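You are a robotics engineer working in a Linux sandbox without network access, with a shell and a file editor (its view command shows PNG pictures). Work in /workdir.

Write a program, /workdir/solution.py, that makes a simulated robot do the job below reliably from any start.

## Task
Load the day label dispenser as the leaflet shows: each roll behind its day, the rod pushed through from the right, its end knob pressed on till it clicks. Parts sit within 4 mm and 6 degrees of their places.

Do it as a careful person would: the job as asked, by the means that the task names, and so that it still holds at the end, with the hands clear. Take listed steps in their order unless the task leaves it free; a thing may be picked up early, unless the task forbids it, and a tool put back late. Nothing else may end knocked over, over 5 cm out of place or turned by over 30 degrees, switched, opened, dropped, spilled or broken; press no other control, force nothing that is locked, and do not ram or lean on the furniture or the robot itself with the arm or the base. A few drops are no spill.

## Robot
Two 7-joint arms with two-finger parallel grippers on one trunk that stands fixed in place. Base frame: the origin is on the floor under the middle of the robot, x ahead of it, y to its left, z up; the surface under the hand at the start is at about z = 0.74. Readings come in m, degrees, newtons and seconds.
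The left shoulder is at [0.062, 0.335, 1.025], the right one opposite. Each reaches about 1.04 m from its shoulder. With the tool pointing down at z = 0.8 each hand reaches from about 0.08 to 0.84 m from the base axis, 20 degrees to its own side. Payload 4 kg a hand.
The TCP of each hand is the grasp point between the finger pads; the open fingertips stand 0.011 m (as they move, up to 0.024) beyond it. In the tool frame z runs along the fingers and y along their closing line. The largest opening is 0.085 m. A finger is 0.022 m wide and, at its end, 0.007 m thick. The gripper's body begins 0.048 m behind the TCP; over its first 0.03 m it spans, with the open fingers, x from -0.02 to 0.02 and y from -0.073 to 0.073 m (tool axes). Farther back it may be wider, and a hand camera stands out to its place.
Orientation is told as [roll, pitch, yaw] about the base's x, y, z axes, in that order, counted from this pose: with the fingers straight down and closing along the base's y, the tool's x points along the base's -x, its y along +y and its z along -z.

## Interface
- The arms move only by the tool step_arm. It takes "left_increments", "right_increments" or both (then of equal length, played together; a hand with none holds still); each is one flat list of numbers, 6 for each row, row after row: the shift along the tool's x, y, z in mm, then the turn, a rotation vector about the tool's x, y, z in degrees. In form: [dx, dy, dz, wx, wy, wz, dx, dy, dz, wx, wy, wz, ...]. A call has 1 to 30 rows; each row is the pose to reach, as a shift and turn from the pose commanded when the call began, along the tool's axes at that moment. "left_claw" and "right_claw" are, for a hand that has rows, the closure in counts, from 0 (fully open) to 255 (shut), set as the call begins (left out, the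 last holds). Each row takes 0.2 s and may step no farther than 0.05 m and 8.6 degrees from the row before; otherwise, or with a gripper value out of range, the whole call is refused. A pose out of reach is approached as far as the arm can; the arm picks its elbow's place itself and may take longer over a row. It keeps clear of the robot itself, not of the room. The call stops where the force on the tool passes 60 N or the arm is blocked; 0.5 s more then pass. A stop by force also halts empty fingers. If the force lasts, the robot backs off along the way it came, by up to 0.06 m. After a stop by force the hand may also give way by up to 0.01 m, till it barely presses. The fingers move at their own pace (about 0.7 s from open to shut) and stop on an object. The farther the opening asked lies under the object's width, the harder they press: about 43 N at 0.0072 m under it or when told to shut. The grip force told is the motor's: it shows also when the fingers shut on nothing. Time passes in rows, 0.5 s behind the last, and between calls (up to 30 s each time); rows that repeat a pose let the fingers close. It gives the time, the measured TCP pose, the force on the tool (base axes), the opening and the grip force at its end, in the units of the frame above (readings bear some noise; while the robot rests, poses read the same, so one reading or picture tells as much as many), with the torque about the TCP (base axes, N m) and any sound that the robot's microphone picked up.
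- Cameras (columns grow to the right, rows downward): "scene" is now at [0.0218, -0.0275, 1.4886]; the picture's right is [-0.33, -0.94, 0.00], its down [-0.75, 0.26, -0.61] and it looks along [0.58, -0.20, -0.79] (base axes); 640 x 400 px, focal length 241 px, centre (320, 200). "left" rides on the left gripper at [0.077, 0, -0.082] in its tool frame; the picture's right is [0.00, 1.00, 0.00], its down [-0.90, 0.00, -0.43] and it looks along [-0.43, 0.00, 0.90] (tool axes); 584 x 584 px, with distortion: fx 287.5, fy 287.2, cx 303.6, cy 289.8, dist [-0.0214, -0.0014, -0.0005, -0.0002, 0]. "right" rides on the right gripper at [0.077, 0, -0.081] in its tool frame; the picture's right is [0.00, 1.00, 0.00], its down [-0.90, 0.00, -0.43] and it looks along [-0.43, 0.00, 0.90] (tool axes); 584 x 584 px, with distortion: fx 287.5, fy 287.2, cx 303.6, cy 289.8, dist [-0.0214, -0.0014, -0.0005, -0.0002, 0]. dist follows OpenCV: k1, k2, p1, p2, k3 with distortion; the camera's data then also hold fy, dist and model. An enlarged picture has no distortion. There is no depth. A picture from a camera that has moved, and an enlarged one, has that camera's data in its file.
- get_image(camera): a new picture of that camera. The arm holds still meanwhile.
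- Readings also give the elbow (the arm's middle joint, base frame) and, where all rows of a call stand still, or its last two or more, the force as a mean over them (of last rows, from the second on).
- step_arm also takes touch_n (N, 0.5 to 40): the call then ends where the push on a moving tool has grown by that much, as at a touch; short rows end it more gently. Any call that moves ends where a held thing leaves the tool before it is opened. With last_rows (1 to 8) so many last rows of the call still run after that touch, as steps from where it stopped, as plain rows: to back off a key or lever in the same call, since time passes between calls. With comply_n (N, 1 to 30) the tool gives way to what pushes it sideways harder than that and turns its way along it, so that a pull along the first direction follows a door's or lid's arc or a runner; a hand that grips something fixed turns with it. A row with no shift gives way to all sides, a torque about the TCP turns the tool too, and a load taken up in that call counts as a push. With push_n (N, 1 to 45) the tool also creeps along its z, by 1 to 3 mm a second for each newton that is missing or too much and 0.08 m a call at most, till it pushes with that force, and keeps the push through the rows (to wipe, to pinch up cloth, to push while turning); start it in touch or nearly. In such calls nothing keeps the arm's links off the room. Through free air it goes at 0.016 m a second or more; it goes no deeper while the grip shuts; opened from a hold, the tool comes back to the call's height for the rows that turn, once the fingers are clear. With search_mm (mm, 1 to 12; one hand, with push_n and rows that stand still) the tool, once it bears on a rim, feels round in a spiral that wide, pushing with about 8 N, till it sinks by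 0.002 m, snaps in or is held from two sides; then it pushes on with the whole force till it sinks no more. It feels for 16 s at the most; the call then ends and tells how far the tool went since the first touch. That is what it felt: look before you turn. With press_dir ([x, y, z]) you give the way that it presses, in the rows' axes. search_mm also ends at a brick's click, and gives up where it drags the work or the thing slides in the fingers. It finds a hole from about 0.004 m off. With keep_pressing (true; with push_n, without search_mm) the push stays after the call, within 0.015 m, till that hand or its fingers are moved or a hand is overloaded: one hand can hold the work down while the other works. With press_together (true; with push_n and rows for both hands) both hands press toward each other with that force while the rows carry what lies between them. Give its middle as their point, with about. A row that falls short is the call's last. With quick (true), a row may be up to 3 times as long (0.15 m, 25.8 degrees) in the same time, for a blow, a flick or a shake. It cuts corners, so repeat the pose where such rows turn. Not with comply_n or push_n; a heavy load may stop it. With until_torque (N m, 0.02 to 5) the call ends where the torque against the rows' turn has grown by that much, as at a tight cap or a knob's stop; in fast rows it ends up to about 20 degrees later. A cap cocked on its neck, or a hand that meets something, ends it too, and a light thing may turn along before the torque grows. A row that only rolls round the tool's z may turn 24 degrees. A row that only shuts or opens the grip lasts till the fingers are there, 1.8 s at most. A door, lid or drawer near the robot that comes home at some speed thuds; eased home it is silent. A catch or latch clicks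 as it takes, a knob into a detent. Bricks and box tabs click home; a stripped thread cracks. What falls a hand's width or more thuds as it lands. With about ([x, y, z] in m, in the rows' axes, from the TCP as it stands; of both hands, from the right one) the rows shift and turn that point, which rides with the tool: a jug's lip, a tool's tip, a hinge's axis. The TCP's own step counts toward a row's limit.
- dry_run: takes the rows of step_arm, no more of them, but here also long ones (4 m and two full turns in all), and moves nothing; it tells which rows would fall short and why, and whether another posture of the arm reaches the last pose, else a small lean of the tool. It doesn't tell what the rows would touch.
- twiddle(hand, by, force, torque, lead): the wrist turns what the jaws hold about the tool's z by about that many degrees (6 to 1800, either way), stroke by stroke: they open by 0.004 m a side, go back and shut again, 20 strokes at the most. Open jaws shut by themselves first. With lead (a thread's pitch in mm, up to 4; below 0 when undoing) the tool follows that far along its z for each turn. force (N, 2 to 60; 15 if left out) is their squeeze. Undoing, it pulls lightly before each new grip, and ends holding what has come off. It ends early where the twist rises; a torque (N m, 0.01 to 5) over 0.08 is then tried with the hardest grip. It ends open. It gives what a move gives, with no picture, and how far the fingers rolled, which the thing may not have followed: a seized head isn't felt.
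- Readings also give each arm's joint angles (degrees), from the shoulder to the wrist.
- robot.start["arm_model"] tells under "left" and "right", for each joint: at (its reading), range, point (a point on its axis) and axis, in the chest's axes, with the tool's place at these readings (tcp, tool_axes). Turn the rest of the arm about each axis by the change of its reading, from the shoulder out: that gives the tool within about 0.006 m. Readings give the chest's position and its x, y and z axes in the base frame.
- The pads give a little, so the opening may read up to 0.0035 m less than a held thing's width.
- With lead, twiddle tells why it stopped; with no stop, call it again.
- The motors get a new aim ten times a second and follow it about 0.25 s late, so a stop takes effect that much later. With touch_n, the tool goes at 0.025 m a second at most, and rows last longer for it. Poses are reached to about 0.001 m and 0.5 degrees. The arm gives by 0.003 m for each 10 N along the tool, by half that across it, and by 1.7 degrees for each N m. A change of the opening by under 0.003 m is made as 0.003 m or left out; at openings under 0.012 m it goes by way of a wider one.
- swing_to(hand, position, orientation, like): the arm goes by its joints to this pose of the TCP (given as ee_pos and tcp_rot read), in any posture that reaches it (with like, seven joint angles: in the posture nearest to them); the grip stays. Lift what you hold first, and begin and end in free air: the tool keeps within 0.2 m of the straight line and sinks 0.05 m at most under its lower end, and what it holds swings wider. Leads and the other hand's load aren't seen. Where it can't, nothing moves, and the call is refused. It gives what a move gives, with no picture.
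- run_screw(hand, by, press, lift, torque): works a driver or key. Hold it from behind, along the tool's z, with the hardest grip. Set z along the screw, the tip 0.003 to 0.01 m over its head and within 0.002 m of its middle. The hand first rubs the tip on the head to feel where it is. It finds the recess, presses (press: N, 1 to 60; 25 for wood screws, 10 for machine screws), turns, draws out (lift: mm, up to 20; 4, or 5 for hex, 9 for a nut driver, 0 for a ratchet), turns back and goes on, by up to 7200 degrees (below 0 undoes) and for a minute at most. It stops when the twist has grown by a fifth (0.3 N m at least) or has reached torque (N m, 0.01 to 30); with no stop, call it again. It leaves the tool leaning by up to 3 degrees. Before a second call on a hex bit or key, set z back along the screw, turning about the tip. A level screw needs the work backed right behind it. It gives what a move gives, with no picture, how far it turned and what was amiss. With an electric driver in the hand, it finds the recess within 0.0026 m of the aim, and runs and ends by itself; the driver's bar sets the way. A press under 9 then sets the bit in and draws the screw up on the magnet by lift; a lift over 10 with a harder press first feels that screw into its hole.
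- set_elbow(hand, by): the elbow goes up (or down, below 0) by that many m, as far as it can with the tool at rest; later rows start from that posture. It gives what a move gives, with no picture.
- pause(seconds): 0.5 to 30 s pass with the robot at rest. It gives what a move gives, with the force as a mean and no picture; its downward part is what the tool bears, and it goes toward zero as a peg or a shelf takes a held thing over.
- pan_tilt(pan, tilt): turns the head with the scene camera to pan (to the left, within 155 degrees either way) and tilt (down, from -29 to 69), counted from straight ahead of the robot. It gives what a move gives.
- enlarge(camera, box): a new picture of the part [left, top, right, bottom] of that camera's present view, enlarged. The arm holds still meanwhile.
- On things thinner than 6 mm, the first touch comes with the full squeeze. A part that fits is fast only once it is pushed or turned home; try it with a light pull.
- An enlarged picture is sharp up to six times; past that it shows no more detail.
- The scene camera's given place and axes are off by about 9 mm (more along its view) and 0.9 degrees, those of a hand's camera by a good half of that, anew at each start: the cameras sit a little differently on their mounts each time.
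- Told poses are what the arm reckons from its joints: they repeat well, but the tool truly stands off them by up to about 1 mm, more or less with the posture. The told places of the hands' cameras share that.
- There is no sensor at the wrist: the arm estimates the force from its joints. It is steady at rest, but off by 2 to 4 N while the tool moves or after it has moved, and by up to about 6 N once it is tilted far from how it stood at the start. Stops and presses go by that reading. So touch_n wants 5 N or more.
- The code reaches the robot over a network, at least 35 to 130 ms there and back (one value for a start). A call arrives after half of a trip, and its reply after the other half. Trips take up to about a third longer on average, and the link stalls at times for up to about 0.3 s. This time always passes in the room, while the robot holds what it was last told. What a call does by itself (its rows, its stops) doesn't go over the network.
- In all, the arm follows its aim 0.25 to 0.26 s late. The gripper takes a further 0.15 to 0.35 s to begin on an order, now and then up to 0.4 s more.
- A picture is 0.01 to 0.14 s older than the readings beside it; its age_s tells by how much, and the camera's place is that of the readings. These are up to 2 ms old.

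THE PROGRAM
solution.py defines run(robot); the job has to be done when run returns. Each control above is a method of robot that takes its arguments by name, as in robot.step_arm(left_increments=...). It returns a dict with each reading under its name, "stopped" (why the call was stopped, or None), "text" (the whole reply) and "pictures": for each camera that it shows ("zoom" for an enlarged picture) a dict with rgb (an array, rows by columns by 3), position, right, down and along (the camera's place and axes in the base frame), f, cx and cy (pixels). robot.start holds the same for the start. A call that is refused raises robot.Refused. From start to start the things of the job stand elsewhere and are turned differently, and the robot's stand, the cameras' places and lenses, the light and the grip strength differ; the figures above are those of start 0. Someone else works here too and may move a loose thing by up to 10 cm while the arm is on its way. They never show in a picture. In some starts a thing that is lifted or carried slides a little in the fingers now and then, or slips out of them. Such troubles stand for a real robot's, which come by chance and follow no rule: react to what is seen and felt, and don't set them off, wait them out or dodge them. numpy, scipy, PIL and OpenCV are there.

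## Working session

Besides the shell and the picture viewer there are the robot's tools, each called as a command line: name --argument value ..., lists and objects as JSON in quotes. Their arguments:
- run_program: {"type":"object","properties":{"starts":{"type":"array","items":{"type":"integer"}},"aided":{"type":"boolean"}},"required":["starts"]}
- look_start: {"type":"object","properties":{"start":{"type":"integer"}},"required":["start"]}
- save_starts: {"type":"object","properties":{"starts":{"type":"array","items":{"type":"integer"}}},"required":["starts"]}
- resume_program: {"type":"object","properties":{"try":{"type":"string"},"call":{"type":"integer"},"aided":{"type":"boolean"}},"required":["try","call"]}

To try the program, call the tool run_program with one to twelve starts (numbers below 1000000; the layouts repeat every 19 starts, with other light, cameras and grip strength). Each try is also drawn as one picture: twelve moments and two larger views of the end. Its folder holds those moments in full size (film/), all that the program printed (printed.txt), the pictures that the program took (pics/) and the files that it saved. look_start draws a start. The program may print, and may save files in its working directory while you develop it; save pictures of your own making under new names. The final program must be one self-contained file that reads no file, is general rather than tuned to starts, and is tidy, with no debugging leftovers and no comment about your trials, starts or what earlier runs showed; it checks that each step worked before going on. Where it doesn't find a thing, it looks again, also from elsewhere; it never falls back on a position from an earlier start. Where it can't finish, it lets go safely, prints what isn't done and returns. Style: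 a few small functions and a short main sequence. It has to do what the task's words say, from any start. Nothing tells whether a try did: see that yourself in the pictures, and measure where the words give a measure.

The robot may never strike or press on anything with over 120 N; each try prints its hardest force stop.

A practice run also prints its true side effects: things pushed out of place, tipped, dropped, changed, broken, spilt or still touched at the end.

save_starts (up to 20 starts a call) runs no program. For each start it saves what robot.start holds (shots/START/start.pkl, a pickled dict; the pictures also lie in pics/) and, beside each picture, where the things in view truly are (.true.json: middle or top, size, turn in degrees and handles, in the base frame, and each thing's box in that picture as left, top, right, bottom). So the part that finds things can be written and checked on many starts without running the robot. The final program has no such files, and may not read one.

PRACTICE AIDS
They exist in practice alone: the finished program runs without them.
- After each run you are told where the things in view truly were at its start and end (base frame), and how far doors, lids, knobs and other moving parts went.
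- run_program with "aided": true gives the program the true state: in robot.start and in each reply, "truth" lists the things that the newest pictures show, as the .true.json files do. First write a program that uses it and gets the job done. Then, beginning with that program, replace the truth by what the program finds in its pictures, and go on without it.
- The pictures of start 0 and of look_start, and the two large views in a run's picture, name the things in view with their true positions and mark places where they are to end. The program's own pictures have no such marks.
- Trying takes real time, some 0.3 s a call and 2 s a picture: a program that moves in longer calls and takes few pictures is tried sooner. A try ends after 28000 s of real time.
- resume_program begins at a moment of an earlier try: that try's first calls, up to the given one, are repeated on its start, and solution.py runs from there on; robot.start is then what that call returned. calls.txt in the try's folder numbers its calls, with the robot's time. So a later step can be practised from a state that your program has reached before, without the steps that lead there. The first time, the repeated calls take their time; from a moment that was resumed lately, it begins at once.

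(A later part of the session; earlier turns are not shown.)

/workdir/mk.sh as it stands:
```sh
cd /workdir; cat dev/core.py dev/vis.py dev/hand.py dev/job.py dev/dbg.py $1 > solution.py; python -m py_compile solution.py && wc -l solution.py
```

```bash
cd /workdir && cat dev/job.py
```

```text
# ---------------------------------------------------------------- the job

LEVEL, FREE = (6, 6, 2, 0, 0, 8), (8, 8, 8, 12, 12, 12)
HOPS = sorted(product((0, -1.3, 1.3), repeat=2), key=norm) + [(0, -2.6), (2.6, 0), (0, 2.6), (-2.6, 0)]
VIEWPOINTS = [(-10, -230), (-10, 200), (-150, 150), (100, -300), (100, 250), (-150, -300), (-50, 0), (-50, 450), (-50, -480)]
CALIBRATION = [(-50, 0, 320, 180, 0), (-50, 90, 240, 180, 0), (-50, -90, 240, 180, 0), (-50, 0, 260, 180, 28), (-160, 0, 220, 90, 0),
               (-50, 0, 260, 90, 28), (-50, 0, 330, 180, 0), (0, 0, 220, 270, 0), (-50, 0, 260, 270, 28)]


class Job:
    def __init__(self, robot):
        self.robot, self.dice = robot, np.random.default_rng(0)
        self.hands = self.left, self.right = Hand(robot, "left"), Hand(robot, "right")
        self.left.other, self.right.other = self.right, self.left
        self.case = Part("dispenser", CASE, np.eye(4), 74, 11)
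        self.dividers = [Part(f"divider {i + 1}", DIVIDER, shift(0, bay(i + 0.5), 76), 3, 20) for i in range(6)]
        self.rolls = [Part(f"{day} roll", ROLL, shift(0, bay(i), 35.5), 51, 20, DAYS[day]) for i, day in enumerate(DAYS)]
        self.rod = Part("rod", ROD, shift(0, -126, 38), 23, 16, None, ("right",))
        self.knob = Part("knob", KNOB, shift(0, 126, 38), 24, 11, DAYS["Wednesday"], ("left",))
        self.parts = self.dividers + self.rolls + [self.rod, self.knob]
        self.waiting = list(self.parts)
        self.base = shift(580, 0, TABLE)

    def call(self, hand):
        """Gives the hand the table to itself."""
        if not hand.other.part:
            hand.other.park()
        return hand

    def nearest(self, point):
        return self.call(min(self.hands, key=lambda hand: norm(point - hand.shoulder)))

    def let_go(self):
        for hand in self.hands:
            with suppress(Slipped):
                hand.let_go()

    # ------------------------------------------------------------ the dispenser

    def overlook(self, first, only=None):
        """Yields a hand and its view from one high place after another, beginning near the first."""
        for place in [first[:2, 3]] + [self.base[:2, 3] + offset for offset in VIEWPOINTS]:
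            spot = np.r_[place + self.dice.uniform(-25, 25, 2), TABLE]
            hand = only or self.nearest(spot)
            hand.travel(hand.vantage(spot, 440))
            yield hand, hand.survey()

    def seek_dispenser(self, only=None):
        for _, view in self.overlook(self.base, only):
            T, support = find_dispenser(view)
            log('seek D', support, T)
            if support > 0.65:
                self.base = shift(*T[:2, 3], TABLE) @ turn(z=heading(T))
                return
        raise Unfinished("the dispenser is nowhere to be seen")

    def see_strip(self, hand):
        view = hand.survey(apply(self.base, STRIP_CORNERS))
        for part in self.dividers:
            view = view if part in self.waiting else view.without(DIVIDER, self.base @ part.seat)
        return fit_strip(view, self.base)

    def sight(self, hand, spin=180):
        """Measures the dispenser with the hand that is to work on it."""
        for _ in range(3):
            hand.travel(hand.vantage(apply(self.base, [-51, 0, 10]), 220, spin + heading(forward(self.base))))
            T, support = self.see_strip(hand)
            log('sight', hand.name, support, T)
            if support > 0.8:
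                self.base = T
                return
            self.seek_dispenser(hand)
        raise Unfinished("the dispenser can't be measured")

    def calibrate(self, hand):
        """Finds how the camera sits on the hand from views of the day strip."""
        views = []
        for x, y, distance, spin, lean in CALIBRATION:
            hand.travel(hand.vantage(apply(self.base, [x, y, 10]), distance, spin, lean))
            views.append(hand.look(apply(self.base, STRIP_CORNERS), 20))
        start, v = self.base, np.zeros(10)

        def misses(v):
            corners = apply(start @ twist([*v[6:9], 0, 0, v[9]]), STRIP_CORNERS)
            errors = [(view.project(corners, view.told @ twist(v[:6])) - uv).ravel() * 700 / view.f[0] for view, uv in seen]
            return np.concatenate(errors + [v[:6] / [5, 5, 8, 0.5, 0.5, 0.5], [start[2, 3] + v[8] - TABLE]])

        for first in (True, False, False):
            fits = [best([fit_strip(view, self.base, (10, 10, 10, 1, 1, 3))] + [find_dispenser(view) for _ in range(first)]) for view in views]
            seen = [(view, view.project(apply(T, STRIP_CORNERS))) for view, (T, support) in zip(views, fits) if support > 0.85]
            v = least_squares(misses, v, loss="soft_l1").x
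            hand.mount, self.base = twist(v[:6]), start @ twist([*v[6:9], 0, 0, v[9]])
            for view in views:
                view.pose = view.told @ hand.mount
            log('mount', hand.name, v, len(seen), misses(v).std())
        return len(seen) > 5 and misses(v).std() < 2.5

    def prepare(self):
        T, support = best(find_dispenser(View(self.robot.start["pictures"][hand.name])) for hand in self.hands)
        for hand in self.hands:
            hand.unwind()
        if support > 0.65:
            self.base = shift(*T[:2, 3], TABLE) @ turn(z=heading(T))
        else:
            self.seek_dispenser()
        for hand in self.hands:
            if not (self.calibrate(self.call(hand)) or self.seek_dispenser(hand) or self.calibrate(hand)):
                raise Unfinished("the cameras can't be calibrated")

    def hold_case(self, hand, y, *goals):
        """Grips the dispenser across its walls, so that the arm also reaches it at the goals."""
        ways = (shift(0, y, 20) @ across(hand, 74, 0, tilt=tilt) for tilt in (0, 10, 20, 30))
        H = min(ways, key=lambda H: min(max(hand.strain(T @ H) for T in (self.base, *goals)), 999 + H[2, 2]))
        grip = Grip(hand, self.base, H, 74, 85)
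        hand.poise(grip)
        return hand.seize(self.case, grip)

    def align(self):
        """Turns the dispenser to face the robot, and so that the rod's own rest is out of the rod's way."""
        self.seek(self.rod)
        saddles = apply(self.rod.pose, [[0, 40, 0], [0, 207, 0]])

        def clear(T, margin):
            return all(abs(x) > margin or not -415 < y < -110 for x, y, _ in apply(inv(T), saddles))

        for _ in range(3):
            if abs(heading(self.base)) < 90 and clear(self.base, 33):
                return
            goals = [forward(self.base) @ turn(z=angle) for angle in sorted(range(-24, 25), key=abs)]
            goal = next((T for T in goals if clear(T, 38)), goals[0])
            log('align', self.base, goal)
            hand = self.nearest(self.base[:3, 3])
            self.sight(hand)
            with suppress(Slipped):
                if self.hold_case(hand, 0, goal):
                    if abs(heading(self.base)) > 90:
                        hand.travel(hand.holding(shift(z=12) @ goal), step=20)
                        hand.feed(goal, DOWN[:3, 2], 2)
                    else:
                        hand.move(*(hand.holding(self.base @ twist(untwist(inv(self.base) @ goal) * t)) for t in np.arange(1, 9) / 8))
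                    self.base = goal
                    hand.release()
            self.sight(hand)

    # ------------------------------------------------------------ finding the parts

    def vacant(self, T):
        """Whether no part is known to be at T."""
        return all(part.pose is None or apart(part.pose, T) > 14 for part in self.parts)

    def spot_dividers(self, hand, view, parts):
        for stand in find_stand(view):
            close = hand.survey(apply(stand, box((-35, 35), (-145, 145), (0, 84))))
            fits = [measure(close, parts[-1], [stand @ shift(x, y + dy, 74) for x in (-14, -7, 0, 7) for dy in range(0, 42, 3)], LEVEL)
                    for y in range(105, -148, -42)]
            log('dividers', [(T[:2, 3], q) for T, q in fits])
            for T, support in fits:
                if parts and support > 0.7 and self.vacant(T):
                    parts.pop(0).pose = T

    def spot_resting(self, hand, view, part):
        width, height, yaws = ((24, 27, range(0, 360, 2)) if part is self.rod else (24, 20, range(0, 360, 15)) if part is self.knob else
                               (48, 33.5, range(-90, 90, 15)))
        for height in [11.5, height] if part is self.rod and part.astray else [height]:
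            for spot in find_patches(likeness(plan(view, height), part.colour), width):
                spot = spot @ shift(z=height)
                T, _ = best_fit(view, part.bodies, [spot @ turn(z=yaw) for yaw in yaws], LEVEL)
                if part.bodies is ROLL and colour_at(view, T) != part.colour:
                    continue
                close = hand.survey(np.r_[part.corners(T), part.corners(spot)])
                offsets = range(-12, 13, 4) if part.bodies is ROLL else [0]
                guesses = [T] + [spot @ shift(x, y) @ turn(z=yaw) for x in offsets for y in offsets for yaw in yaws if part is not self.rod]
                T, support = best_fit(close, part.bodies, guesses, FREE if part.astray else LEVEL)
                log('spot', part.name, support, T)
                if support > 0.72 and self.vacant(T):
                    part.pose = upright(T)
                    return

    def spot_fallen(self, hand, view, part):
        for guesses in find_strays(view, part):
            close = hand.survey(part.corners(guesses[0]), 20)
            T, support = best(measure(close, part, [guess], FREE) for guess in guesses)
            log('stray', part.name, support, T)
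            if support > 0.62 and self.vacant(T) and (part.bodies is not ROLL or colour_at(view, T) == part.colour):
                part.pose = T
                return

    def seek(self, wanted):
        """Looks about until it knows where the wanted part is, and notes the others of its kind on the way."""
        usual = self.base @ shift(-10, -230 if wanted.bodies is DIVIDER or wanted is self.rod else 200)
        for tried, (hand, view) in enumerate(self.overlook(usual if wanted.seen is None else wanted.seen)):
            wanted.astray |= tried > 3
            if wanted.astray and wanted is not self.rod:
                self.spot_fallen(hand, view.without(LABELS, self.base), wanted)
            missing = [part for part in self.waiting if part.bodies is wanted.bodies and part.pose is None]
            if wanted.pose is None and wanted.bodies is DIVIDER:
                self.spot_dividers(hand, view.without(DISPENSER, self.base), missing)
            elif wanted.pose is None:
                for part in missing:
                    self.spot_resting(hand, view.without(DISPENSER, self.base), part)
            if wanted.pose is not None:
                return
        raise Unfinished(f"the {wanted.name} is nowhere to be seen")

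    # ------------------------------------------------------------ taking them up

    def grips(self, hand, part, T):
        return [*usual_grips(hand, part, T, self.base @ part.seat), *(other_grips(hand, part, T) if part.astray else ())]

    def choose(self, part, hands, failed):
        """The easiest grip on the part that has room and is unlike those that failed."""
        bodies = [apply(other.pose, body) for other in self.parts if other is not part and other.pose is not None for body in other.bodies]
        hulls = [ConvexHull(body) for body in bodies + [apply(self.base, body) for body in CASE] + [TABLE_TOP]]
        T = part.pose if part.bodies is DIVIDER else upright(part.pose)
        grips = [grip for hand in hands for grip in self.grips(hand, part, T)]
        for grip in grips:
            G = grip.T @ grip.H
            grip.cost += grip.hand.strain(G) + norm(G[:3, 3] - grip.hand.shoulder) / 100
            grip.cost += 40 * sum(abs(G[:3, 1] @ F[:3, 1]) > 0.9 and G[:3, 2] @ F[:3, 2] > 0.98 and apart(G, F) < 12 for F in failed)
        return next((grip for grip in sorted(grips, key=lambda grip: grip.cost) if grip.cost < np.inf
                     and not any(intrudes(grip.T @ grip.H, width, hulls) for width in (grip.gape, grip.width))), None)

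    def refine(self, hand, part, T):
        """Measures a part closely from the poise."""
        guesses = [T @ twist([x, y, 0, 0, 0, angle]) for x in (0, -4, 4) for y in (0, -2, 2, -4, 4, -6, 6) for angle in (0, -4, 4)]
        return measure(hand.look(part.corners(T)), part, guesses, FREE if part.astray else (4, 4, 1, 0, 0, 4))

    def pick(self, part):
        """Takes the part up in a usual grip and gives the hand that holds it."""
        failed, sighted = [], None
        for _ in range(9):
            if part.pose is None:
                self.seek(part)
            grip = self.choose(part, self.hands, failed)
            if grip is None:
                log('no grip', part.name, part.pose)
                part.lose(part.pose)
                continue
            hand = self.call(grip.hand)
            if hand is not sighted and grip.usual:
                self.sight(sighted := hand, self.spin(hand, part))
            hand.poise(grip)
            T, support = self.refine(hand, part, grip.T)
            log('hover', part.name, hand.name, grip.width, grip.cost, support, T, inv(grip.T) @ T)
            if support < (0.6 if part.astray else 0.7):
                part.lose(grip.T)
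                continue
            part.pose = T
            grip = self.choose(part, [hand], failed)
            if grip is None or norm(untwist(inv(hand.pose) @ grip.T @ grip.H @ shift(z=-50))) > 22:
                continue
            if not hand.seize(part, grip):
                failed.append(grip.T @ grip.H)
                part.astray = True
                continue
            hand.move(shift(z=20) @ hand.pose, step=8)
            for _ in range(3):
                hand = hand if hand.grip.usual else self.pass_over(hand)
            if hand.grip.usual:
                if hand is not sighted:
                    self.sight(self.call(hand), self.spin(hand, part))
                return hand
            self.let_go()
        raise Unfinished(f"the {part.name} can't be picked up")

    def spin(self, hand, part):
        return 180 if part.bodies is DIVIDER or part is self.rod else 180 + 90 * hand.side

    def pass_over(self, giver):
        """The other hand takes the part over in a better grip; gives the hand that holds it then."""
        taker, part = giver.other, giver.part
        giver.move(shift(z=max(giver.safe_height() - giver.pose[2, 3], 0)) @ giver.pose)
        if giver.grip.width > 10:
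            self.adopt(giver, *measure(giver.look(part.corners(giver.pose @ giver.held), 20), part, giver.slides(), (3, 3, 3, 4, 4, 4)))
        own, place = inv(giver.held), shift(min(self.base[0, 3], 600), np.clip(self.base[1, 3], -50, 50), TABLE + 165)
        hulls = [ConvexHull(apply(own, body)) for body in gripper(giver.grip.width) + [CAMERA]]
        plans = []
        for grip in self.grips(taker, part, np.eye(4)):
            T = place @ meeting(*[own, grip.T @ grip.H][::giver.side])
            plans.append((grip.cost + giver.strain(T @ own) + taker.strain(T @ grip.T @ grip.H)
                          + abs(90 - between(own[:3, 2], (grip.T @ grip.H)[:3, 2])) * 2, T, grip))
        for cost, T, grip in sorted(plans, key=lambda plan: plan[0]):
            if cost < np.inf and not any(intrudes(grip.T @ grip.H, width, hulls) for width in (grip.gape, grip.width)):
                self.call(giver).travel(T @ own)
                grip.T = giver.pose @ giver.held @ grip.T
                taker.poise(grip)
                found, support = self.refine(taker, part, grip.T)
                log('pass', cost, grip.width, grip.usual, support, inv(grip.T) @ found)
                grip.T = found if support > 0.75 and part.bodies is not DIVIDER else grip.T
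                if not taker.seize(part, grip):
                    return giver
                grip.T, grip.H = giver.grip.T, inv(giver.grip.T) @ taker.pose
                giver.release()
                return taker
        log('no pass')
        return giver

    # ------------------------------------------------------------ putting them in

    def adopt(self, hand, T, support):
        log('held', hand.part.name, support, hand.opening, inv(hand.pose @ hand.held) @ T)
        if support > 0.55:
            hand.held = inv(hand.pose) @ T
        return support > 0.55

    def regard(self, hand, doubt=False):
        """Measures how the part sits in the fingers."""
        part, T = hand.part, hand.pose @ hand.held
        if part.bodies is DIVIDER:
            view = hand.look(apply(T, DIVIDER_EDGE[0]), 30)
            found, support = fit_held_divider(view, T)
            if doubt or support < 0.7 or apart(found, T) > 1.3:
                log('doubt', support, inv(T) @ found)
                other = hand.other
                other.travel(other.facing(shift(*T[:3, 3]) @ turn(z=heading(self.base) + 20 * other.side) @ turn(x=-50 * other.side)
                                          @ turn(z=180 + 90 * other.side), 330))
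                self.adopt(hand, *measure(other.look(part.corners(T), 30), part, hand.slides(), (4, 0, 4, 0, 5, 0)))
                other.park()
                found, support = fit_held_divider(view, hand.pose @ hand.held)
            return self.adopt(hand, found, support) or doubt
        view = hand.look(part.corners(T), 15)
        if part is self.rod:
            head, _ = best_fit(view, ROD[:1], [T @ shift(0, y, z) for y in (-4, 0, 4) for z in (-4, 0, 4)], (0.5, 2, 2, 1, 0, 0))
            guesses = [head @ turn(droop, 0, yaw) for droop in np.arange(-8, 4, 0.5) for yaw in (-0.6, 0, 0.6)]
            return self.adopt(hand, *best_fit(view, ROD, guesses, (0.5, 1, 1, 2, 0, 1)))
        return self.adopt(hand, *measure(view, part, hand.slides(), (0.5, 4, 4, 4, 0, 0.5)))

    def seat_for(self, hand, *also):
        """Where the held part belongs, a round one rolled about its axis as the arm's reach asks."""
        part, seat = hand.part, self.base @ hand.part.seat
        if part.bodies is DIVIDER:
            return seat
        wanted = seat @ grasp(hand, part, least_lean(hand, part, seat, *also))
        return seat @ turn(y=untwist(inv(seat) @ wanted @ hand.held)[4])

    def lower(self, hand):
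        """Feels for the mouth of the slot or bay, and lets the part down into it."""
        part, down, seat = hand.part, DOWN[:3, 2], self.seat_for(hand)
        above, entry = (25, 15) if part.bodies is DIVIDER else (82, 68)
        if part.bodies is ROLL:
            fingertips = apply(inv(self.base) @ hand.holding(seat), box((-11, 11), (-32, 32), [tips(part.width)]))
            seat = shift(z=max(32.5 - fingertips[:, 2].min(), 0)) @ seat
        hand.move(hand.holding(shift(z=above + 12) @ seat), step=15)
        hand.feed(shift(z=above) @ seat, down, 4)
        for hop in HOPS:
            aim = shift(*self.base[:3, :2] @ hop) @ seat
            hand.move(hand.holding(shift(z=above) @ aim))
            short = hand.feed(shift(z=entry) @ aim, down, 2)
            log('hop', hop, short)
            if short < 2:
                short = hand.feed(aim, down, 4)
                log('lower', part.name, short, inv(self.base @ part.seat) @ hand.pose @ hand.held)
                return short < (3 if part.bodies is DIVIDER else 45)
        return False

    def load(self, part):
        hand = self.pick(part)
        for tried in range(3):
            hand.travel(hand.holding(shift(z=50 if part.bodies is DIVIDER else 92) @ self.seat_for(hand)))
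            T, support = self.see_strip(hand)
            log('strip', support, inv(self.base) @ T)
            if tried or support < 0.5 or apart(T, self.base) > 3:
                self.sight(hand, self.spin(hand, part))
                hand.travel(hand.holding(shift(z=50 if part.bodies is DIVIDER else 92) @ self.seat_for(hand)))
            if self.regard(hand, tried or part.astray) and self.lower(hand):
                hand.release()
                part.pose = None
                return

    def in_place(self, part):
        """Looks whether a divider or roll sits where it belongs."""
        seat = self.base @ part.seat
        hand = min(self.hands, key=lambda hand: apart(hand.pose, seat))
        aside = -15 if part.bodies is DIVIDER else 0
        self.call(hand).travel(hand.vantage(apply(seat, [-20, aside, 0]), 150, self.spin(hand, part) + heading(self.base)))
        view = hand.look(part.corners(seat), 20)
        T, support = measure(view, part, [seat @ shift(x, y, z) for x in (0, -3, 3) for y in (0, -1.5, 1.5) for z in (0, 10, 20)], (3, 2, 4, 2, 0, 2))
        log('check', part.name, support, inv(seat) @ T)
        return support > 0.55 and apart(T, seat) < 5

    def thread(self, rod):
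        """Pushes the rod through from the right, while the left hand holds the dispenser."""
        hand, way = self.pick(rod), self.base[:3, 1]
        seat = self.seat_for(hand, self.base @ rod.seat @ shift(y=-250))
        hand.travel(hand.holding(shift(*self.base[:3, :3] @ [24, -252, 10]) @ seat))
        if not (self.hold_case(self.left, 113) and self.regard(hand)):
            return False
        bush = self.base @ shift(0, -113, 38)
        guesses = [bush @ shift(x, 0, z) for x in range(-9, 10, 3) for z in range(-6, 7, 3)]
        T, support = best_fit(hand.survey(apply(bush, BUSH[0]), 15), BUSH, guesses, (3, 0, 3, 0, 0, 0), 1)
        log('bush', support, inv(bush) @ T)
        if support < 0.6:
            return False
        seat = shift(*(T - bush)[:3, 3]) @ seat
        outside = hand.holding(shift(*-248 * way) @ seat)
        hand.move(outside, step=10)
        short = 228 + hand.feed(shift(*-228 * way) @ seat, way, 1.5)
        for x, z in HOPS:
            steer = T @ turn(x=np.degrees(z / max(240 - short, 60)), z=np.degrees(x / max(240 - short, 60))) @ inv(T)
            if x or z:
                hand.move(hand.holding(steer @ shift(*-(short + 9) * way) @ seat), step=5)
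            short = hand.feed(steer @ seat, way, 4)
            log('rod', (x, z), short)
            if short < 2:
                rod.pose = hand.pose @ hand.held
                self.home = Grip(hand, rod.pose, inv(hand.held), rod.width, rod.width + rod.play)
                hand.release()
                return True
        hand.move(outside, step=10)
        return False

    def pinch(self, way, distance):
        """Moves both hands toward each other along the way."""
        count = int(abs(distance) / 4) + 1
        steps = {hand.name + "_increments": [float(v) for i in range(1, count + 1) for v in
                                             np.r_[way @ hand.pose[:3, :3] * hand.side * distance * i / count, 0, 0, 0]] for hand in self.hands}
        reply = self.robot.step_arm(**steps)
        for hand in self.hands:
            hand.read(reply)
        return reply

    def press(self, way):
        """Squeezes knob and rod together till the knob clicks, then eases off."""
        for pressed in range(1, 30):
            reply = self.pinch(way, 1.2)
            clicked = "snap" in str(reply.get("heard")) or "click" in str(reply.get("heard"))
            if clicked or np.dot(reply["left_wrist_force"], way) < -36:
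                break
        log('press', pressed, clicked)
        self.pinch(way, -1.2 * pressed - 2)
        return clicked

    def cap(self, knob):
        """Presses the knob on from the left, while the right hand holds the rod."""
        hand, way = self.pick(knob), -self.base[:3, 1]
        seat = self.seat_for(hand)
        hand.travel(hand.holding(shift(*-26 * way) @ seat))
        self.right.poise(self.home)
        if not (self.right.seize(self.rod, self.home) and self.regard(hand)):
            return False
        for x, z in HOPS:
            aim = shift(*self.base[:3, :3] @ [x, 0, z]) @ seat
            hand.move(hand.holding(shift(*-18 * way) @ aim), step=5)
            short = hand.feed(aim, way, 1.5)
            log('touch', (x, z), short)
            if short < 4 and self.press(way):
                hand.release()
                return True
        hand.move(hand.holding(shift(*-26 * way) @ seat), step=5)
        return False

    def mount(self, part, step):
        """Repeats a step until its part is in place."""
        for _ in range(6):
            done = False
            with suppress(Slipped):
                done = step(part)
            self.let_go()
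            if done or step == self.load and self.in_place(part):
                part.pose = self.base @ part.seat
                self.waiting.remove(part)
                return
            part.astray, part.seen = True, self.base @ part.seat if part.seen is None else part.seen
        raise Unfinished(f"the {part.name} doesn't go into its place")


def run(robot):
    job = Job(robot)
    _state['job'] = job
    try:
        job.prepare()
        job.align()
        _keep(job)
        for part in job.dividers + job.rolls:
            job.mount(part, job.load)
            _keep(job)
        job.mount(job.rod, job.thread)
        _keep(job)
        job.mount(job.knob, job.cap)
    except (Unfinished, robot.Refused) as reason:
        job.let_go()
        print(f"Stopped: {reason}. Not in place: {', '.join(part.name for part in job.waiting)}.")
    for hand in job.hands:
        hand.park()
```

```bash
cd /workdir && sh mk.sh && cat tr.py pic.py mont.py ld.py
```

```text
1212 solution.py
import ast,sys
run,lo,hi,name=sys.argv[1],int(sys.argv[2]),int(sys.argv[3]),sys.argv[4]
prev=None
for l in open(f'runs/{run}/truth.txt'):
    n,r=l.split(' ',1); r=ast.literal_eval(r)
    cur=[(tuple(round(1000*x) for x in t[1]),t[2],t[3]) for t in r if name in t[0]]
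    if lo<=int(n)<=hi: print(n,[c for c in cur if prev is None or c not in prev],end='; ')
    prev=cur
print()
import sys,glob,re
def pic(run,n):
    "file of the picture taken by call n"
    calls=[l.split() for l in open(f'runs/{run}/calls.txt') if l[0].isdigit()]
    shots=[int(c[0]) for c in calls if c[-1] in('enlarge','get_image')]
    files=[f for f in sorted(glob.glob(f'runs/{run}/pics/*.png'),key=lambda f:int(f.split('/')[-1].split('_')[0])) if '/000_' not in f]
    shots=shots[-len(files):]
    return files[max(i for i,s in enumerate(shots) if s<=n)]
if __name__=='__main__': print(*[pic(sys.argv[1],int(n)) for n in sys.argv[2:]])
import sys,os
from PIL import Image,ImageDraw
def mont(files,out,cols=3,size=None):
    ims=[Image.open(f).convert('RGB') for f in files]
    if size: ims=[im.resize((size,int(im.height*size/im.width)),Image.LANCZOS) for im in ims]
    w=max(i.width for i in ims); h=max(i.height for i in ims)
    W=Image.new('RGB',(w*min(cols,len(ims)),h*((len(ims)+cols-1)//cols)))
    for k,(im,f) in enumerate(zip(ims,files)):
        ImageDraw.Draw(im).text((3,3),os.path.basename(f),fill=(255,0,255)); W.paste(im,(w*(k%cols),h*(k//cols)))
    W.save(out)
if __name__=='__main__':
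    mont(sys.argv[4:],sys.argv[1],int(sys.argv[2]),int(sys.argv[3]) or None)
exec(open('/workdir/dev/core.py').read()+open('/workdir/dev/vis.py').read())
from dv import load,loadrun
from PIL import Image
np.set_printoptions(precision=1,suppress=True,linewidth=200)
def draw(view, items, col=(255,0,255)):
    im=np.clip(view.rgb,0,255).astype(np.uint8).copy(); im[view.free==0]=im[view.free==0]//2+np.array([0,0,90],np.uint8)
    for bodies,T in items:
        for b in bodies:
            p,n=outline(view,b,T); uv=view.project(apply(T,p))
            for u,m in zip(uv,n): cv2.circle(im,tuple((u*16).round().astype(int).tolist()),12,col,-1,cv2.LINE_AA,4)
    return im
def sheet(ims,cols=3,f='/tmp/a.png',size=None):
    if size: ims=[cv2.resize(i,(size,int(size*i.shape[0]/i.shape[1])),interpolation=cv2.INTER_AREA) for i in ims]
    h=max(i.shape[0] for i in ims); w=max(i.shape[1] for i in ims); W=np.zeros((h*((len(ims)+cols-1)//cols),w*cols,3),np.uint8)
    for k,i in enumerate(ims): W[h*(k//cols):h*(k//cols)+i.shape[0],w*(k%cols):w*(k%cols)+i.shape[1]]=i
    Image.fromarray(W).save(f)
```

run_program --starts '[6,9,7]' --aided true

```text
start 6: the program ran to its end; ended at 717 s after 438 calls; force stops 0; side effects: none; picture: runs/020_start6/film.png
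truly, at the start (base frame, m): label dispenser middle [0.544, 0.115, 0.768], turned -98.0 degrees; roll divider middle [0.421, -0.147, 0.786], turned -62.0 degrees; roll divider middle [0.441, -0.184, 0.786], turned -62.0 degrees; roll divider middle [0.461, -0.221, 0.786], turned -62.0 degrees; roll divider middle [0.481, -0.258, 0.786], turned -62.0 degrees; roll divider middle [0.501, -0.295, 0.786], turned -62.0 degrees; roll divider middle [0.521, -0.332, 0.786], turned -62.0 degrees; monday label roll middle [0.405, 0.253, 0.773], turned 0.0 degrees; tuesday label roll middle [0.389, 0.086, 0.773], turned 0.0 degrees; wednesday label roll middle [0.42, 0.421, 0.773], turned 0.0 degrees; thursday label roll middle [0.394, 0.142, 0.773], turned 0.0 degrees; friday label roll middle [0.415, 0.365, 0.773], turned 0.0 degrees; saturday label roll middle [0.4, 0.198, 0.773], turned 0.0 degrees; sunday label roll middle [0.41, 0.309, 0.773], turned 0.0 degrees; dispenser rod middle [0.694, -0.117, 0.767], turned -171.0 degrees; end knob middle [0.564, 0.305, 0.76], turned 3.0 degrees
truly, at the end (base frame, m): label dispenser middle [0.545, 0.118, 0.768], turned -98.0 degrees; roll divider middle [0.565, 0.193, 0.788], turned -97.0 degrees; roll divider middle [0.561, 0.162, 0.788], turned -98.0 degrees; roll divider middle [0.556, 0.132, 0.788], turned -98.0 degrees; roll divider middle [0.552, 0.101, 0.788], turned -98.0 degrees; roll divider middle [0.548, 0.071, 0.788], turned -98.0 degrees; roll divider middle [0.544, 0.04, 0.788], turned -97.0 degrees; monday label roll middle [0.566, 0.208, 0.776], turned -8.0 degrees; tuesday label roll middle [0.561, 0.178, 0.776], turned -8.0 degrees; wednesday label roll middle [0.557, 0.147, 0.776], turned -8.0 degrees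; thursday label roll middle [0.553, 0.117, 0.776], turned 172.0 degrees; friday label roll middle [0.55, 0.085, 0.776], turned -7.0 degrees; saturday label roll middle [0.545, 0.055, 0.776], turned -8.0 degrees; sunday label roll middle [0.541, 0.024, 0.776], turned -8.0 degrees; dispenser rod middle [0.553, 0.109, 0.777], turned 172.0 degrees; end knob middle [0.572, 0.241, 0.777], turned -8.0 degrees

start 9: the program ran to its end; ended at 829 s after 497 calls; force stops 0; side effects: none; picture: runs/020_start9/film.png
truly, at the start (base frame, m): label dispenser middle [0.536, 0.175, 0.768], turned -95.0 degrees; roll divider middle [0.525, 0.0, 0.786], turned -100.0 degrees; roll divider middle [0.518, -0.041, 0.786], turned -100.0 degrees; roll divider middle [0.511, -0.082, 0.786], turned -100.0 degrees; roll divider middle [0.504, -0.124, 0.786], turned -100.0 degrees; roll divider middle [0.496, -0.165, 0.786], turned -100.0 degrees; roll divider middle [0.489, -0.206, 0.786], turned -100.0 degrees; monday label roll middle [0.403, 0.267, 0.773], turned 0.0 degrees; tuesday label roll middle [0.399, 0.099, 0.773], turned 0.0 degrees; wednesday label roll middle [0.408, 0.435, 0.773], turned 0.0 degrees; thursday label roll middle [0.4, 0.155, 0.773], turned 0.0 degrees; friday label roll middle [0.407, 0.379, 0.773], turned 0.0 degrees; saturday label roll middle [0.402, 0.211, 0.773], turned 0.0 degrees; sunday label roll middle [0.405, 0.323, 0.773], turned 0.0 degrees; dispenser rod middle [0.669, -0.048, 0.767], turned 174.0 degrees; end knob middle [0.589, 0.398, 0.76], turned -2.0 degrees
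truly, at the end (base frame, m): label dispenser middle [0.536, 0.175, 0.768], turned -95.0 degrees; roll divider middle [0.553, 0.252, 0.788], turned -95.0 degrees; roll divider middle [0.55, 0.221, 0.788], turned -95.0 degrees; roll divider middle [0.547, 0.19, 0.788], turned -95.0 degrees; roll divider middle [0.545, 0.159, 0.788], turned -95.0 degrees; roll divider middle [0.542, 0.13, 0.788], turned -95.0 degrees; roll divider middle [0.539, 0.096, 0.788], turned -95.0 degrees; monday label roll middle [0.554, 0.267, 0.775], turned -174.0 degrees; tuesday label roll middle [0.551, 0.235, 0.775], turned -174.0 degrees; wednesday label roll middle [0.549, 0.205, 0.775], turned -174.0 degrees; thursday label roll middle [0.546, 0.173, 0.775], turned -174.0 degrees; friday label roll middle [0.407, 0.379, 0.773], turned -89.0 degrees; saturday label roll middle [0.402, 0.211, 0.773], turned -89.0 degrees; sunday label roll middle [0.405, 0.323, 0.773], turned -89.0 degrees; dispenser rod middle [0.669, -0.048, 0.767], turned 174.0 degrees; end knob middle [0.589, 0.398, 0.76], turned -2.0 degrees
Stopped: the Thursday roll can't be picked up. Not in place: Thursday roll, Friday roll, Saturday roll, Sunday roll, rod, knob.

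start 7: the program ran to its end; ended at 398 s after 208 calls; force stops 0; side effects: none; picture: runs/020_start7/film.png
truly, at the start (base frame, m): label dispenser middle [0.615, 0.196, 0.768], turned -111.0 degrees; roll divider middle [0.577, -0.075, 0.786], turned -79.0 degrees; roll divider middle [0.585, -0.116, 0.786], turned -79.0 degrees; roll divider middle [0.593, -0.157, 0.786], turned -79.0 degrees; roll divider middle [0.601, -0.198, 0.786], turned -79.0 degrees; roll divider middle [0.609, -0.24, 0.786], turned -79.0 degrees; roll divider middle [0.618, -0.281, 0.786], turned -79.0 degrees; monday label roll middle [0.446, 0.292, 0.773], turned -88.0 degrees; tuesday label roll middle [0.444, 0.124, 0.773], turned -88.0 degrees; wednesday label roll middle [0.448, 0.46, 0.773], turned -89.0 degrees; thursday label roll middle [0.444, 0.18, 0.773], turned -89.0 degrees; friday label roll middle [0.447, 0.404, 0.773], turned -88.0 degrees; saturday label roll middle [0.445, 0.236, 0.773], turned -88.0 degrees; sunday label roll middle [0.446, 0.348, 0.773], turned -89.0 degrees; dispenser rod middle [0.769, -0.062, 0.767], turned 176.0 degrees; end knob middle [0.638, 0.447, 0.76], turned -36.0 degrees
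truly, at the end (base frame, m): label dispenser middle [0.615, 0.196, 0.768], turned -111.0 degrees; roll divider middle [0.652, 0.265, 0.788], turned -111.0 degrees; roll divider middle [0.639, 0.236, 0.788], turned -111.0 degrees; roll divider middle [0.628, 0.207, 0.788], turned -111.0 degrees; roll divider middle [0.655, -0.154, 0.753], turned -27.0 degrees; roll divider middle [0.609, -0.237, 0.786], turned -79.0 degrees; roll divider middle [0.617, -0.278, 0.786], turned -79.0 degrees; monday label roll middle [0.446, 0.292, 0.773], turned -88.0 degrees; tuesday label roll middle [0.444, 0.124, 0.773], turned -88.0 degrees; wednesday label roll middle [0.448, 0.46, 0.773], turned -89.0 degrees; thursday label roll middle [0.444, 0.18, 0.773], turned -89.0 degrees; friday label roll middle [0.447, 0.404, 0.773], turned -88.0 degrees; saturday label roll middle [0.445, 0.236, 0.773], turned -88.0 degrees; sunday label roll middle [0.446, 0.348, 0.773], turned -89.0 degrees; dispenser rod middle [0.769, -0.062, 0.767], turned 176.0 degrees; end knob middle [0.638, 0.447, 0.76], turned -36.0 degrees
Stopped: the divider 4 can't be picked up. Not in place: divider 4, divider 5, divider 6, Monday roll, Tuesday roll, Wednesday roll, Thursday roll, Friday roll, Saturday roll, Sunday roll, rod, knob.
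```

```bash
cd /workdir && cut -c1-200 runs/020_start6/log.txt | head -130
```

```text
24 mount left [0.67 2.0 6.0 -0.56 -0.02 0.22 7.0 2.2 1.11 -0.13] 9 0.79
24 mount left [0.60 2.0 6.2 -0.57 -0.00 0.21 7.0 2.2 1.03 -0.11] 9 0.77
24 mount left [0.60 2.0 6.2 -0.57 -0.00 0.21 7.0 2.2 1.03 -0.11] 9 0.77
43 mount right [-1.20 4.3 -7.3 -0.49 -0.29 -1.18 0.80 -1.12 -1.13 -0.03] 9 0.51
43 mount right [-1.19 4.3 -7.3 -0.49 -0.29 -1.18 0.79 -1.13 -1.11 -0.03] 9 0.50
43 mount right [-1.19 4.3 -7.3 -0.49 -0.29 -1.18 0.79 -1.13 -1.11 -0.03] 9 0.50
46 spot rod 0.61 [713.6 -236.5 766.7 0.00 0.00 8.1]
49 spot rod 0.47 [714.6 -236.7 764.6 0.00 0.00 6.4]
53 spot rod 0.34 [401.8 267.4 769.0 0.00 0.00 -3.8]
54 spot rod 0.43 [420.8 307.6 770.4 -0.00 -0.00 -176.9]
55 spot rod 0.52 [443.5 365.4 762.9 0.00 0.00 171.2]
56 spot rod 0.57 [426.0 152.1 767.3 0.00 0.00 -3.2]
59 spot rod 0.53 [419.7 399.1 762.7 0.00 0.00 179.9]
60 spot rod 0.47 [411.1 312.1 764.5 0.00 0.00 166.6]
61 spot rod 0.70 [422.1 310.3 759.2 0.00 0.00 174.6]
62 spot rod 0.49 [426.2 -112.2 766.4 0.00 0.00 122.9]
66 spot rod 0.61 [714.1 -237.3 760.5 0.35 -28.2 8.8]
67 spot rod 0.62 [425.6 250.7 749.1 9.5 2.8 175.6]
68 spot rod 0.74 [419.8 138.1 756.4 -3.0 -22.0 -3.4]
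71 dividers [[[421.4 -147.0] 0.79] [[441.3 -184.6] 0.91] [[461.4 -221.8] 0.92] [[481.2 -259.2] 0.88] [[500.8 -294.9] 0.80] [[521.0 -332.7] 0.88] [[518.3 -340.7] 0.37]]
74 sight left 1.00 [554.1 114.1 740.9 0.00 0.00 -7.7]
76 hover divider 1 left 3 6.4 0.92 [421.4 -146.5 814.9 0.00 0.00 27.7] [0.21 0.45 1.07 0.00 0.00 -0.59]
78 reach divider 1 [-0.17 0.10 0.54 0.10 0.10 -0.05]
79 grip 2.9
82 strip 1.00 [-0.15 -0.29 -0.43 0.00 0.00 0.03]
83 held divider 1 0.98 2.9 [0.20 -0.35 0.00 -0.02 0.00 0.00]
87 hop [0 0] -0.20
88 lower divider 1 0.20 [-0.13 -0.20 0.20 0.08 -0.20 0.10]
92 check divider 1 0.99 [0.37 0.07 -0.27 0.04 -0.00 0.29]
94 sight left 1.00 [554.1 114.0 740.9 0.00 0.00 -7.7]
96 hover divider 2 left 3 6.8 0.90 [441.1 -183.5 814.9 0.00 0.00 27.8] [0.40 1.05 1.6 0.00 0.00 -0.54]
98 reach divider 2 [0.11 -0.31 -0.24 -0.10 0.10 -0.01]
99 grip 2.9
102 strip 1.00 [-0.07 -0.44 -0.14 0.00 0.00 0.03]
103 held divider 2 1.00 2.9 [0.10 0.10 0.00 -0.11 -0.00 -0.00]
107 hop [0 0] 0.43
108 lower divider 2 -0.07 [-0.41 0.14 -0.07 -0.11 0.10 -0.36]
112 check divider 2 0.96 [0.22 -0.40 -0.22 0.01 0.00 -0.23]
115 sight right 1.00 [554.4 112.8 739.9 0.00 0.00 -7.8]
117 hover divider 3 right 3 4.7 0.86 [461.6 -221.0 813.7 0.00 0.00 27.8] [0.49 0.56 0.36 0.00 0.00 -0.09]
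119 reach divider 3 [-0.53 0.03 0.38 0.00 0.00 -0.08]
120 grip 2.9
123 strip 1.00 [0.09 0.01 0.19 0.00 0.00 -0.01]
124 held divider 3 0.98 2.9 [0.40 -0.35 0.00 -0.05 -0.00 0.00]
128 hop [0 0] -0.40
129 lower divider 3 -0.10 [0.25 0.33 -0.10 0.05 0.00 0.10]
133 check divider 3 1.00 [-0.09 0.13 -0.37 -0.08 -0.00 0.11]
135 sight right 1.00 [554.6 112.6 739.9 0.00 0.00 -7.8]
137 hover divider 4 right 3 4.8 0.92 [481.3 -258.3 813.8 0.00 0.00 27.9] [0.55 0.73 0.21 0.00 0.00 0.21]
139 reach divider 4 [-0.04 -0.37 -0.26 0.10 -0.20 -0.13]
140 grip 2.9
143 strip 1.00 [-0.03 0.22 0.00 0.00 0.00 -0.01]
144 held divider 4 0.98 2.9 [0.30 0.21 -0.00 0.08 0.00 -0.00]
148 hop [0 0] -0.65
149 lower divider 4 -0.15 [-0.19 -0.02 -0.15 -0.12 -0.10 -0.35]
153 check divider 4 0.97 [0.05 -0.36 -0.53 -0.13 0.00 -0.07]
155 sight right 1.00 [554.5 112.9 740.1 0.00 0.00 -7.8]
157 hover divider 5 right 3 4.9 0.90 [501.1 -295.2 813.8 0.00 0.00 27.8] [0.17 -0.43 -0.57 0.00 0.00 -0.14]
159 reach divider 5 [0.03 0.29 0.22 -0.00 -0.20 -0.12]
160 grip 2.9
163 strip 1.00 [0.27 -0.14 -0.03 0.00 0.00 -0.02]
164 held divider 5 0.98 2.9 [0.60 -0.99 0.00 -0.09 0.00 -0.00]
168 hop [0 0] -0.44
169 lower divider 5 -0.04 [-0.05 -0.73 -0.04 0.41 -0.20 -0.14]
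173 check divider 5 1.00 [0.35 -2.5 -0.31 2.3 -0.00 0.01]
175 sight right 1.00 [554.7 112.9 740.0 0.00 0.00 -7.8]
177 hover divider 6 right 3 5.1 0.92 [521.1 -332.4 813.6 0.00 0.00 27.8] [0.17 0.17 0.10 0.00 0.00 -0.48]
179 reach divider 6 [0.10 -0.09 -0.13 0.00 0.10 -0.03]
180 grip 2.9
183 strip 1.00 [0.13 0.06 0.24 0.00 0.00 0.04]
184 held divider 6 1.00 2.9 [0.40 -0.05 0.00 -0.01 -0.00 0.00]
188 hop [0 0] -0.48
189 lower divider 6 -0.18 [-0.29 0.06 -0.18 0.19 0.20 -0.14]
193 check divider 6 0.99 [-0.20 0.05 -0.32 -0.12 0.00 0.31]
197 spot Monday roll 0.76 [411.8 240.8 775.3 -0.00 -0.00 -90.8]
198 spot Tuesday roll 1.00 [389.0 86.5 773.8 0.00 0.00 -4.5]
199 spot Wednesday roll 1.00 [419.3 421.0 773.1 0.00 0.00 -5.8]
200 spot Thursday roll 1.00 [394.0 142.3 774.0 0.00 0.00 -4.4]
201 spot Friday roll 0.97 [415.0 365.2 773.7 0.00 0.00 -5.4]
202 spot Saturday roll 0.91 [398.5 197.7 771.7 0.00 0.00 -4.7]
203 spot Sunday roll 0.74 [454.6 -140.5 775.7 0.00 0.00 -31.5]
205 sight left 1.00 [553.8 113.2 741.2 0.00 0.00 -7.7]
207 hover Monday roll left 51 40.3 0.68 [413.4 245.2 774.2 0.00 0.00 -84.8] [-4.4 1.6 -1.10 0.00 0.00 6.1]
210 stray Monday roll 0.99 [402.6 255.6 760.1 7.5 -1.7 174.4]
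212 hover Monday roll left 51 7.5 1.00 [405.1 253.3 775.1 6.2 -0.05 174.6] [-2.7 1.8 15.0 1.03 -4.1 0.15]
214 reach Monday roll [-0.22 -0.45 0.32 -0.10 -0.06 -0.21]
215 grip 50.8
218 strip 0.98 [-0.53 0.16 -0.83 0.00 0.00 0.04]
219 held Monday roll 1.00 50.8 [-0.70 -1.7 -0.59 -0.21 0.00 0.35]
223 hop [0 0] -0.32
224 lower Monday roll -0.22 [-0.03 0.01 10.6 0.15 0.10 0.08]
228 check Monday roll 0.95 [-0.11 1.19 1.50 0.14 -0.00 0.05]
230 sight left 1.00 [553.9 113.5 741.0 0.00 0.00 -7.7]
232 hover Tuesday roll left 51 4.8 1.00 [389.9 86.3 774.9 0.00 0.00 174.7] [-0.98 0.15 1.09 0.00 0.00 -0.79]
234 reach Tuesday roll [0.13 0.44 0.01 0.00 0.00 0.10]
235 grip 50.8
238 strip 0.98 [-0.01 0.23 -0.01 0.00 0.00 0.06]
239 held Tuesday roll 1.00 50.8 [0.06 -0.51 -0.35 -0.13 -0.00 -0.08]
243 hop [0 0] -0.08
244 lower Tuesday roll -0.08 [-0.19 0.02 10.6 -0.03 -0.00 -0.14]
248 check Tuesday roll 0.96 [0.58 -1.5 -1.7 -2.0 -0.00 -0.65]
250 sight left 1.00 [553.8 113.7 740.9 0.00 0.00 -7.8]
252 hover Wednesday roll left 51 4.4 1.00 [419.8 420.8 774.8 0.00 0.00 -5.3] [0.51 -0.13 1.7 0.00 0.00 0.45]
254 reach Wednesday roll [-0.16 -0.26 0.29 0.20 -0.00 -0.03]
255 grip 50.8
258 strip 1.00 [0.19 -0.02 -0.15 0.00 0.00 0.07]
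259 held Wednesday roll 1.00 50.8 [-0.50 -0.32 0.35 0.30 -0.00 0.09]
263 hop [0 0] -0.29
264 lower Wednesday roll 0.11 [-0.16 -0.09 11.9 -0.00 -0.20 -0.09]
268 check Wednesday roll 1.00 [-0.06 -0.22 1.31 -1.35 -0.00 -0.52]
270 sight left 1.00 [554.2 113.7 741.2 0.00 0.00 -7.8]
272 hover Thursday roll left 51 22.5 0.96 [394.0 141.9 775.0 0.00 0.00 -5.2] [0.05 -0.40 0.98 0.00 0.00 -0.79]
274 reach Thursday roll [0.43 -0.38 -0.46 0.20 -0.07 0.27]
275 grip 51.7
278 strip 1.00 [-0.23 -0.10 0.04 0.00 0.00 0.08]
279 held Thursday roll 1.00 51.7 [-0.15 0.21 -0.21 0.36 -0.01 0.06]
283 hop [0 0] 0.20
284 lower Thursday roll 0.09 [-0.24 0.12 10.7 0.07 15.1 0.30]
288 check Thursday roll 0.93 [-0.96 -0.20 -0.71 -1.12 0.00 0.26]
290 sight left 1.00 [554.1 113.4 741.0 0.00 0.00 -7.8]
292 hover Friday roll left 51 4.3 1.00 [414.6 365.0 775.2 0.00 0.00 -5.3] [-0.34 -0.29 1.46 0.00 0.00 0.04]
294 reach Friday roll [-0.56 0.22 0.32 0.10 0.20 -0.24]
295 grip 50.8
298 strip 1.00 [-0.23 0.27 0.18 0.00 0.00 0.15]
299 held Friday roll 0.99 50.8 [-0.06 0.38 -0.24 0.33 0.01 0.26]
303 hop [0 0] -0.03
304 lower Friday roll -0.23 [-0.24 -0.16 9.9 -0.07 0.01 0.14]
308 check Friday roll 0.95 [0.03 -0.25 2.0 -1.6 -0.00 -0.03]
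310 sight left 1.00 [553.9 113.6 741.2 0.00 0.00 -7.7]
312 hover Saturday roll left 51 10.4 0.88 [399.1 197.6 774.6 0.00 0.00 -4.9] [0.58 -0.04 2.9 0.00 0.00 -0.19]
```

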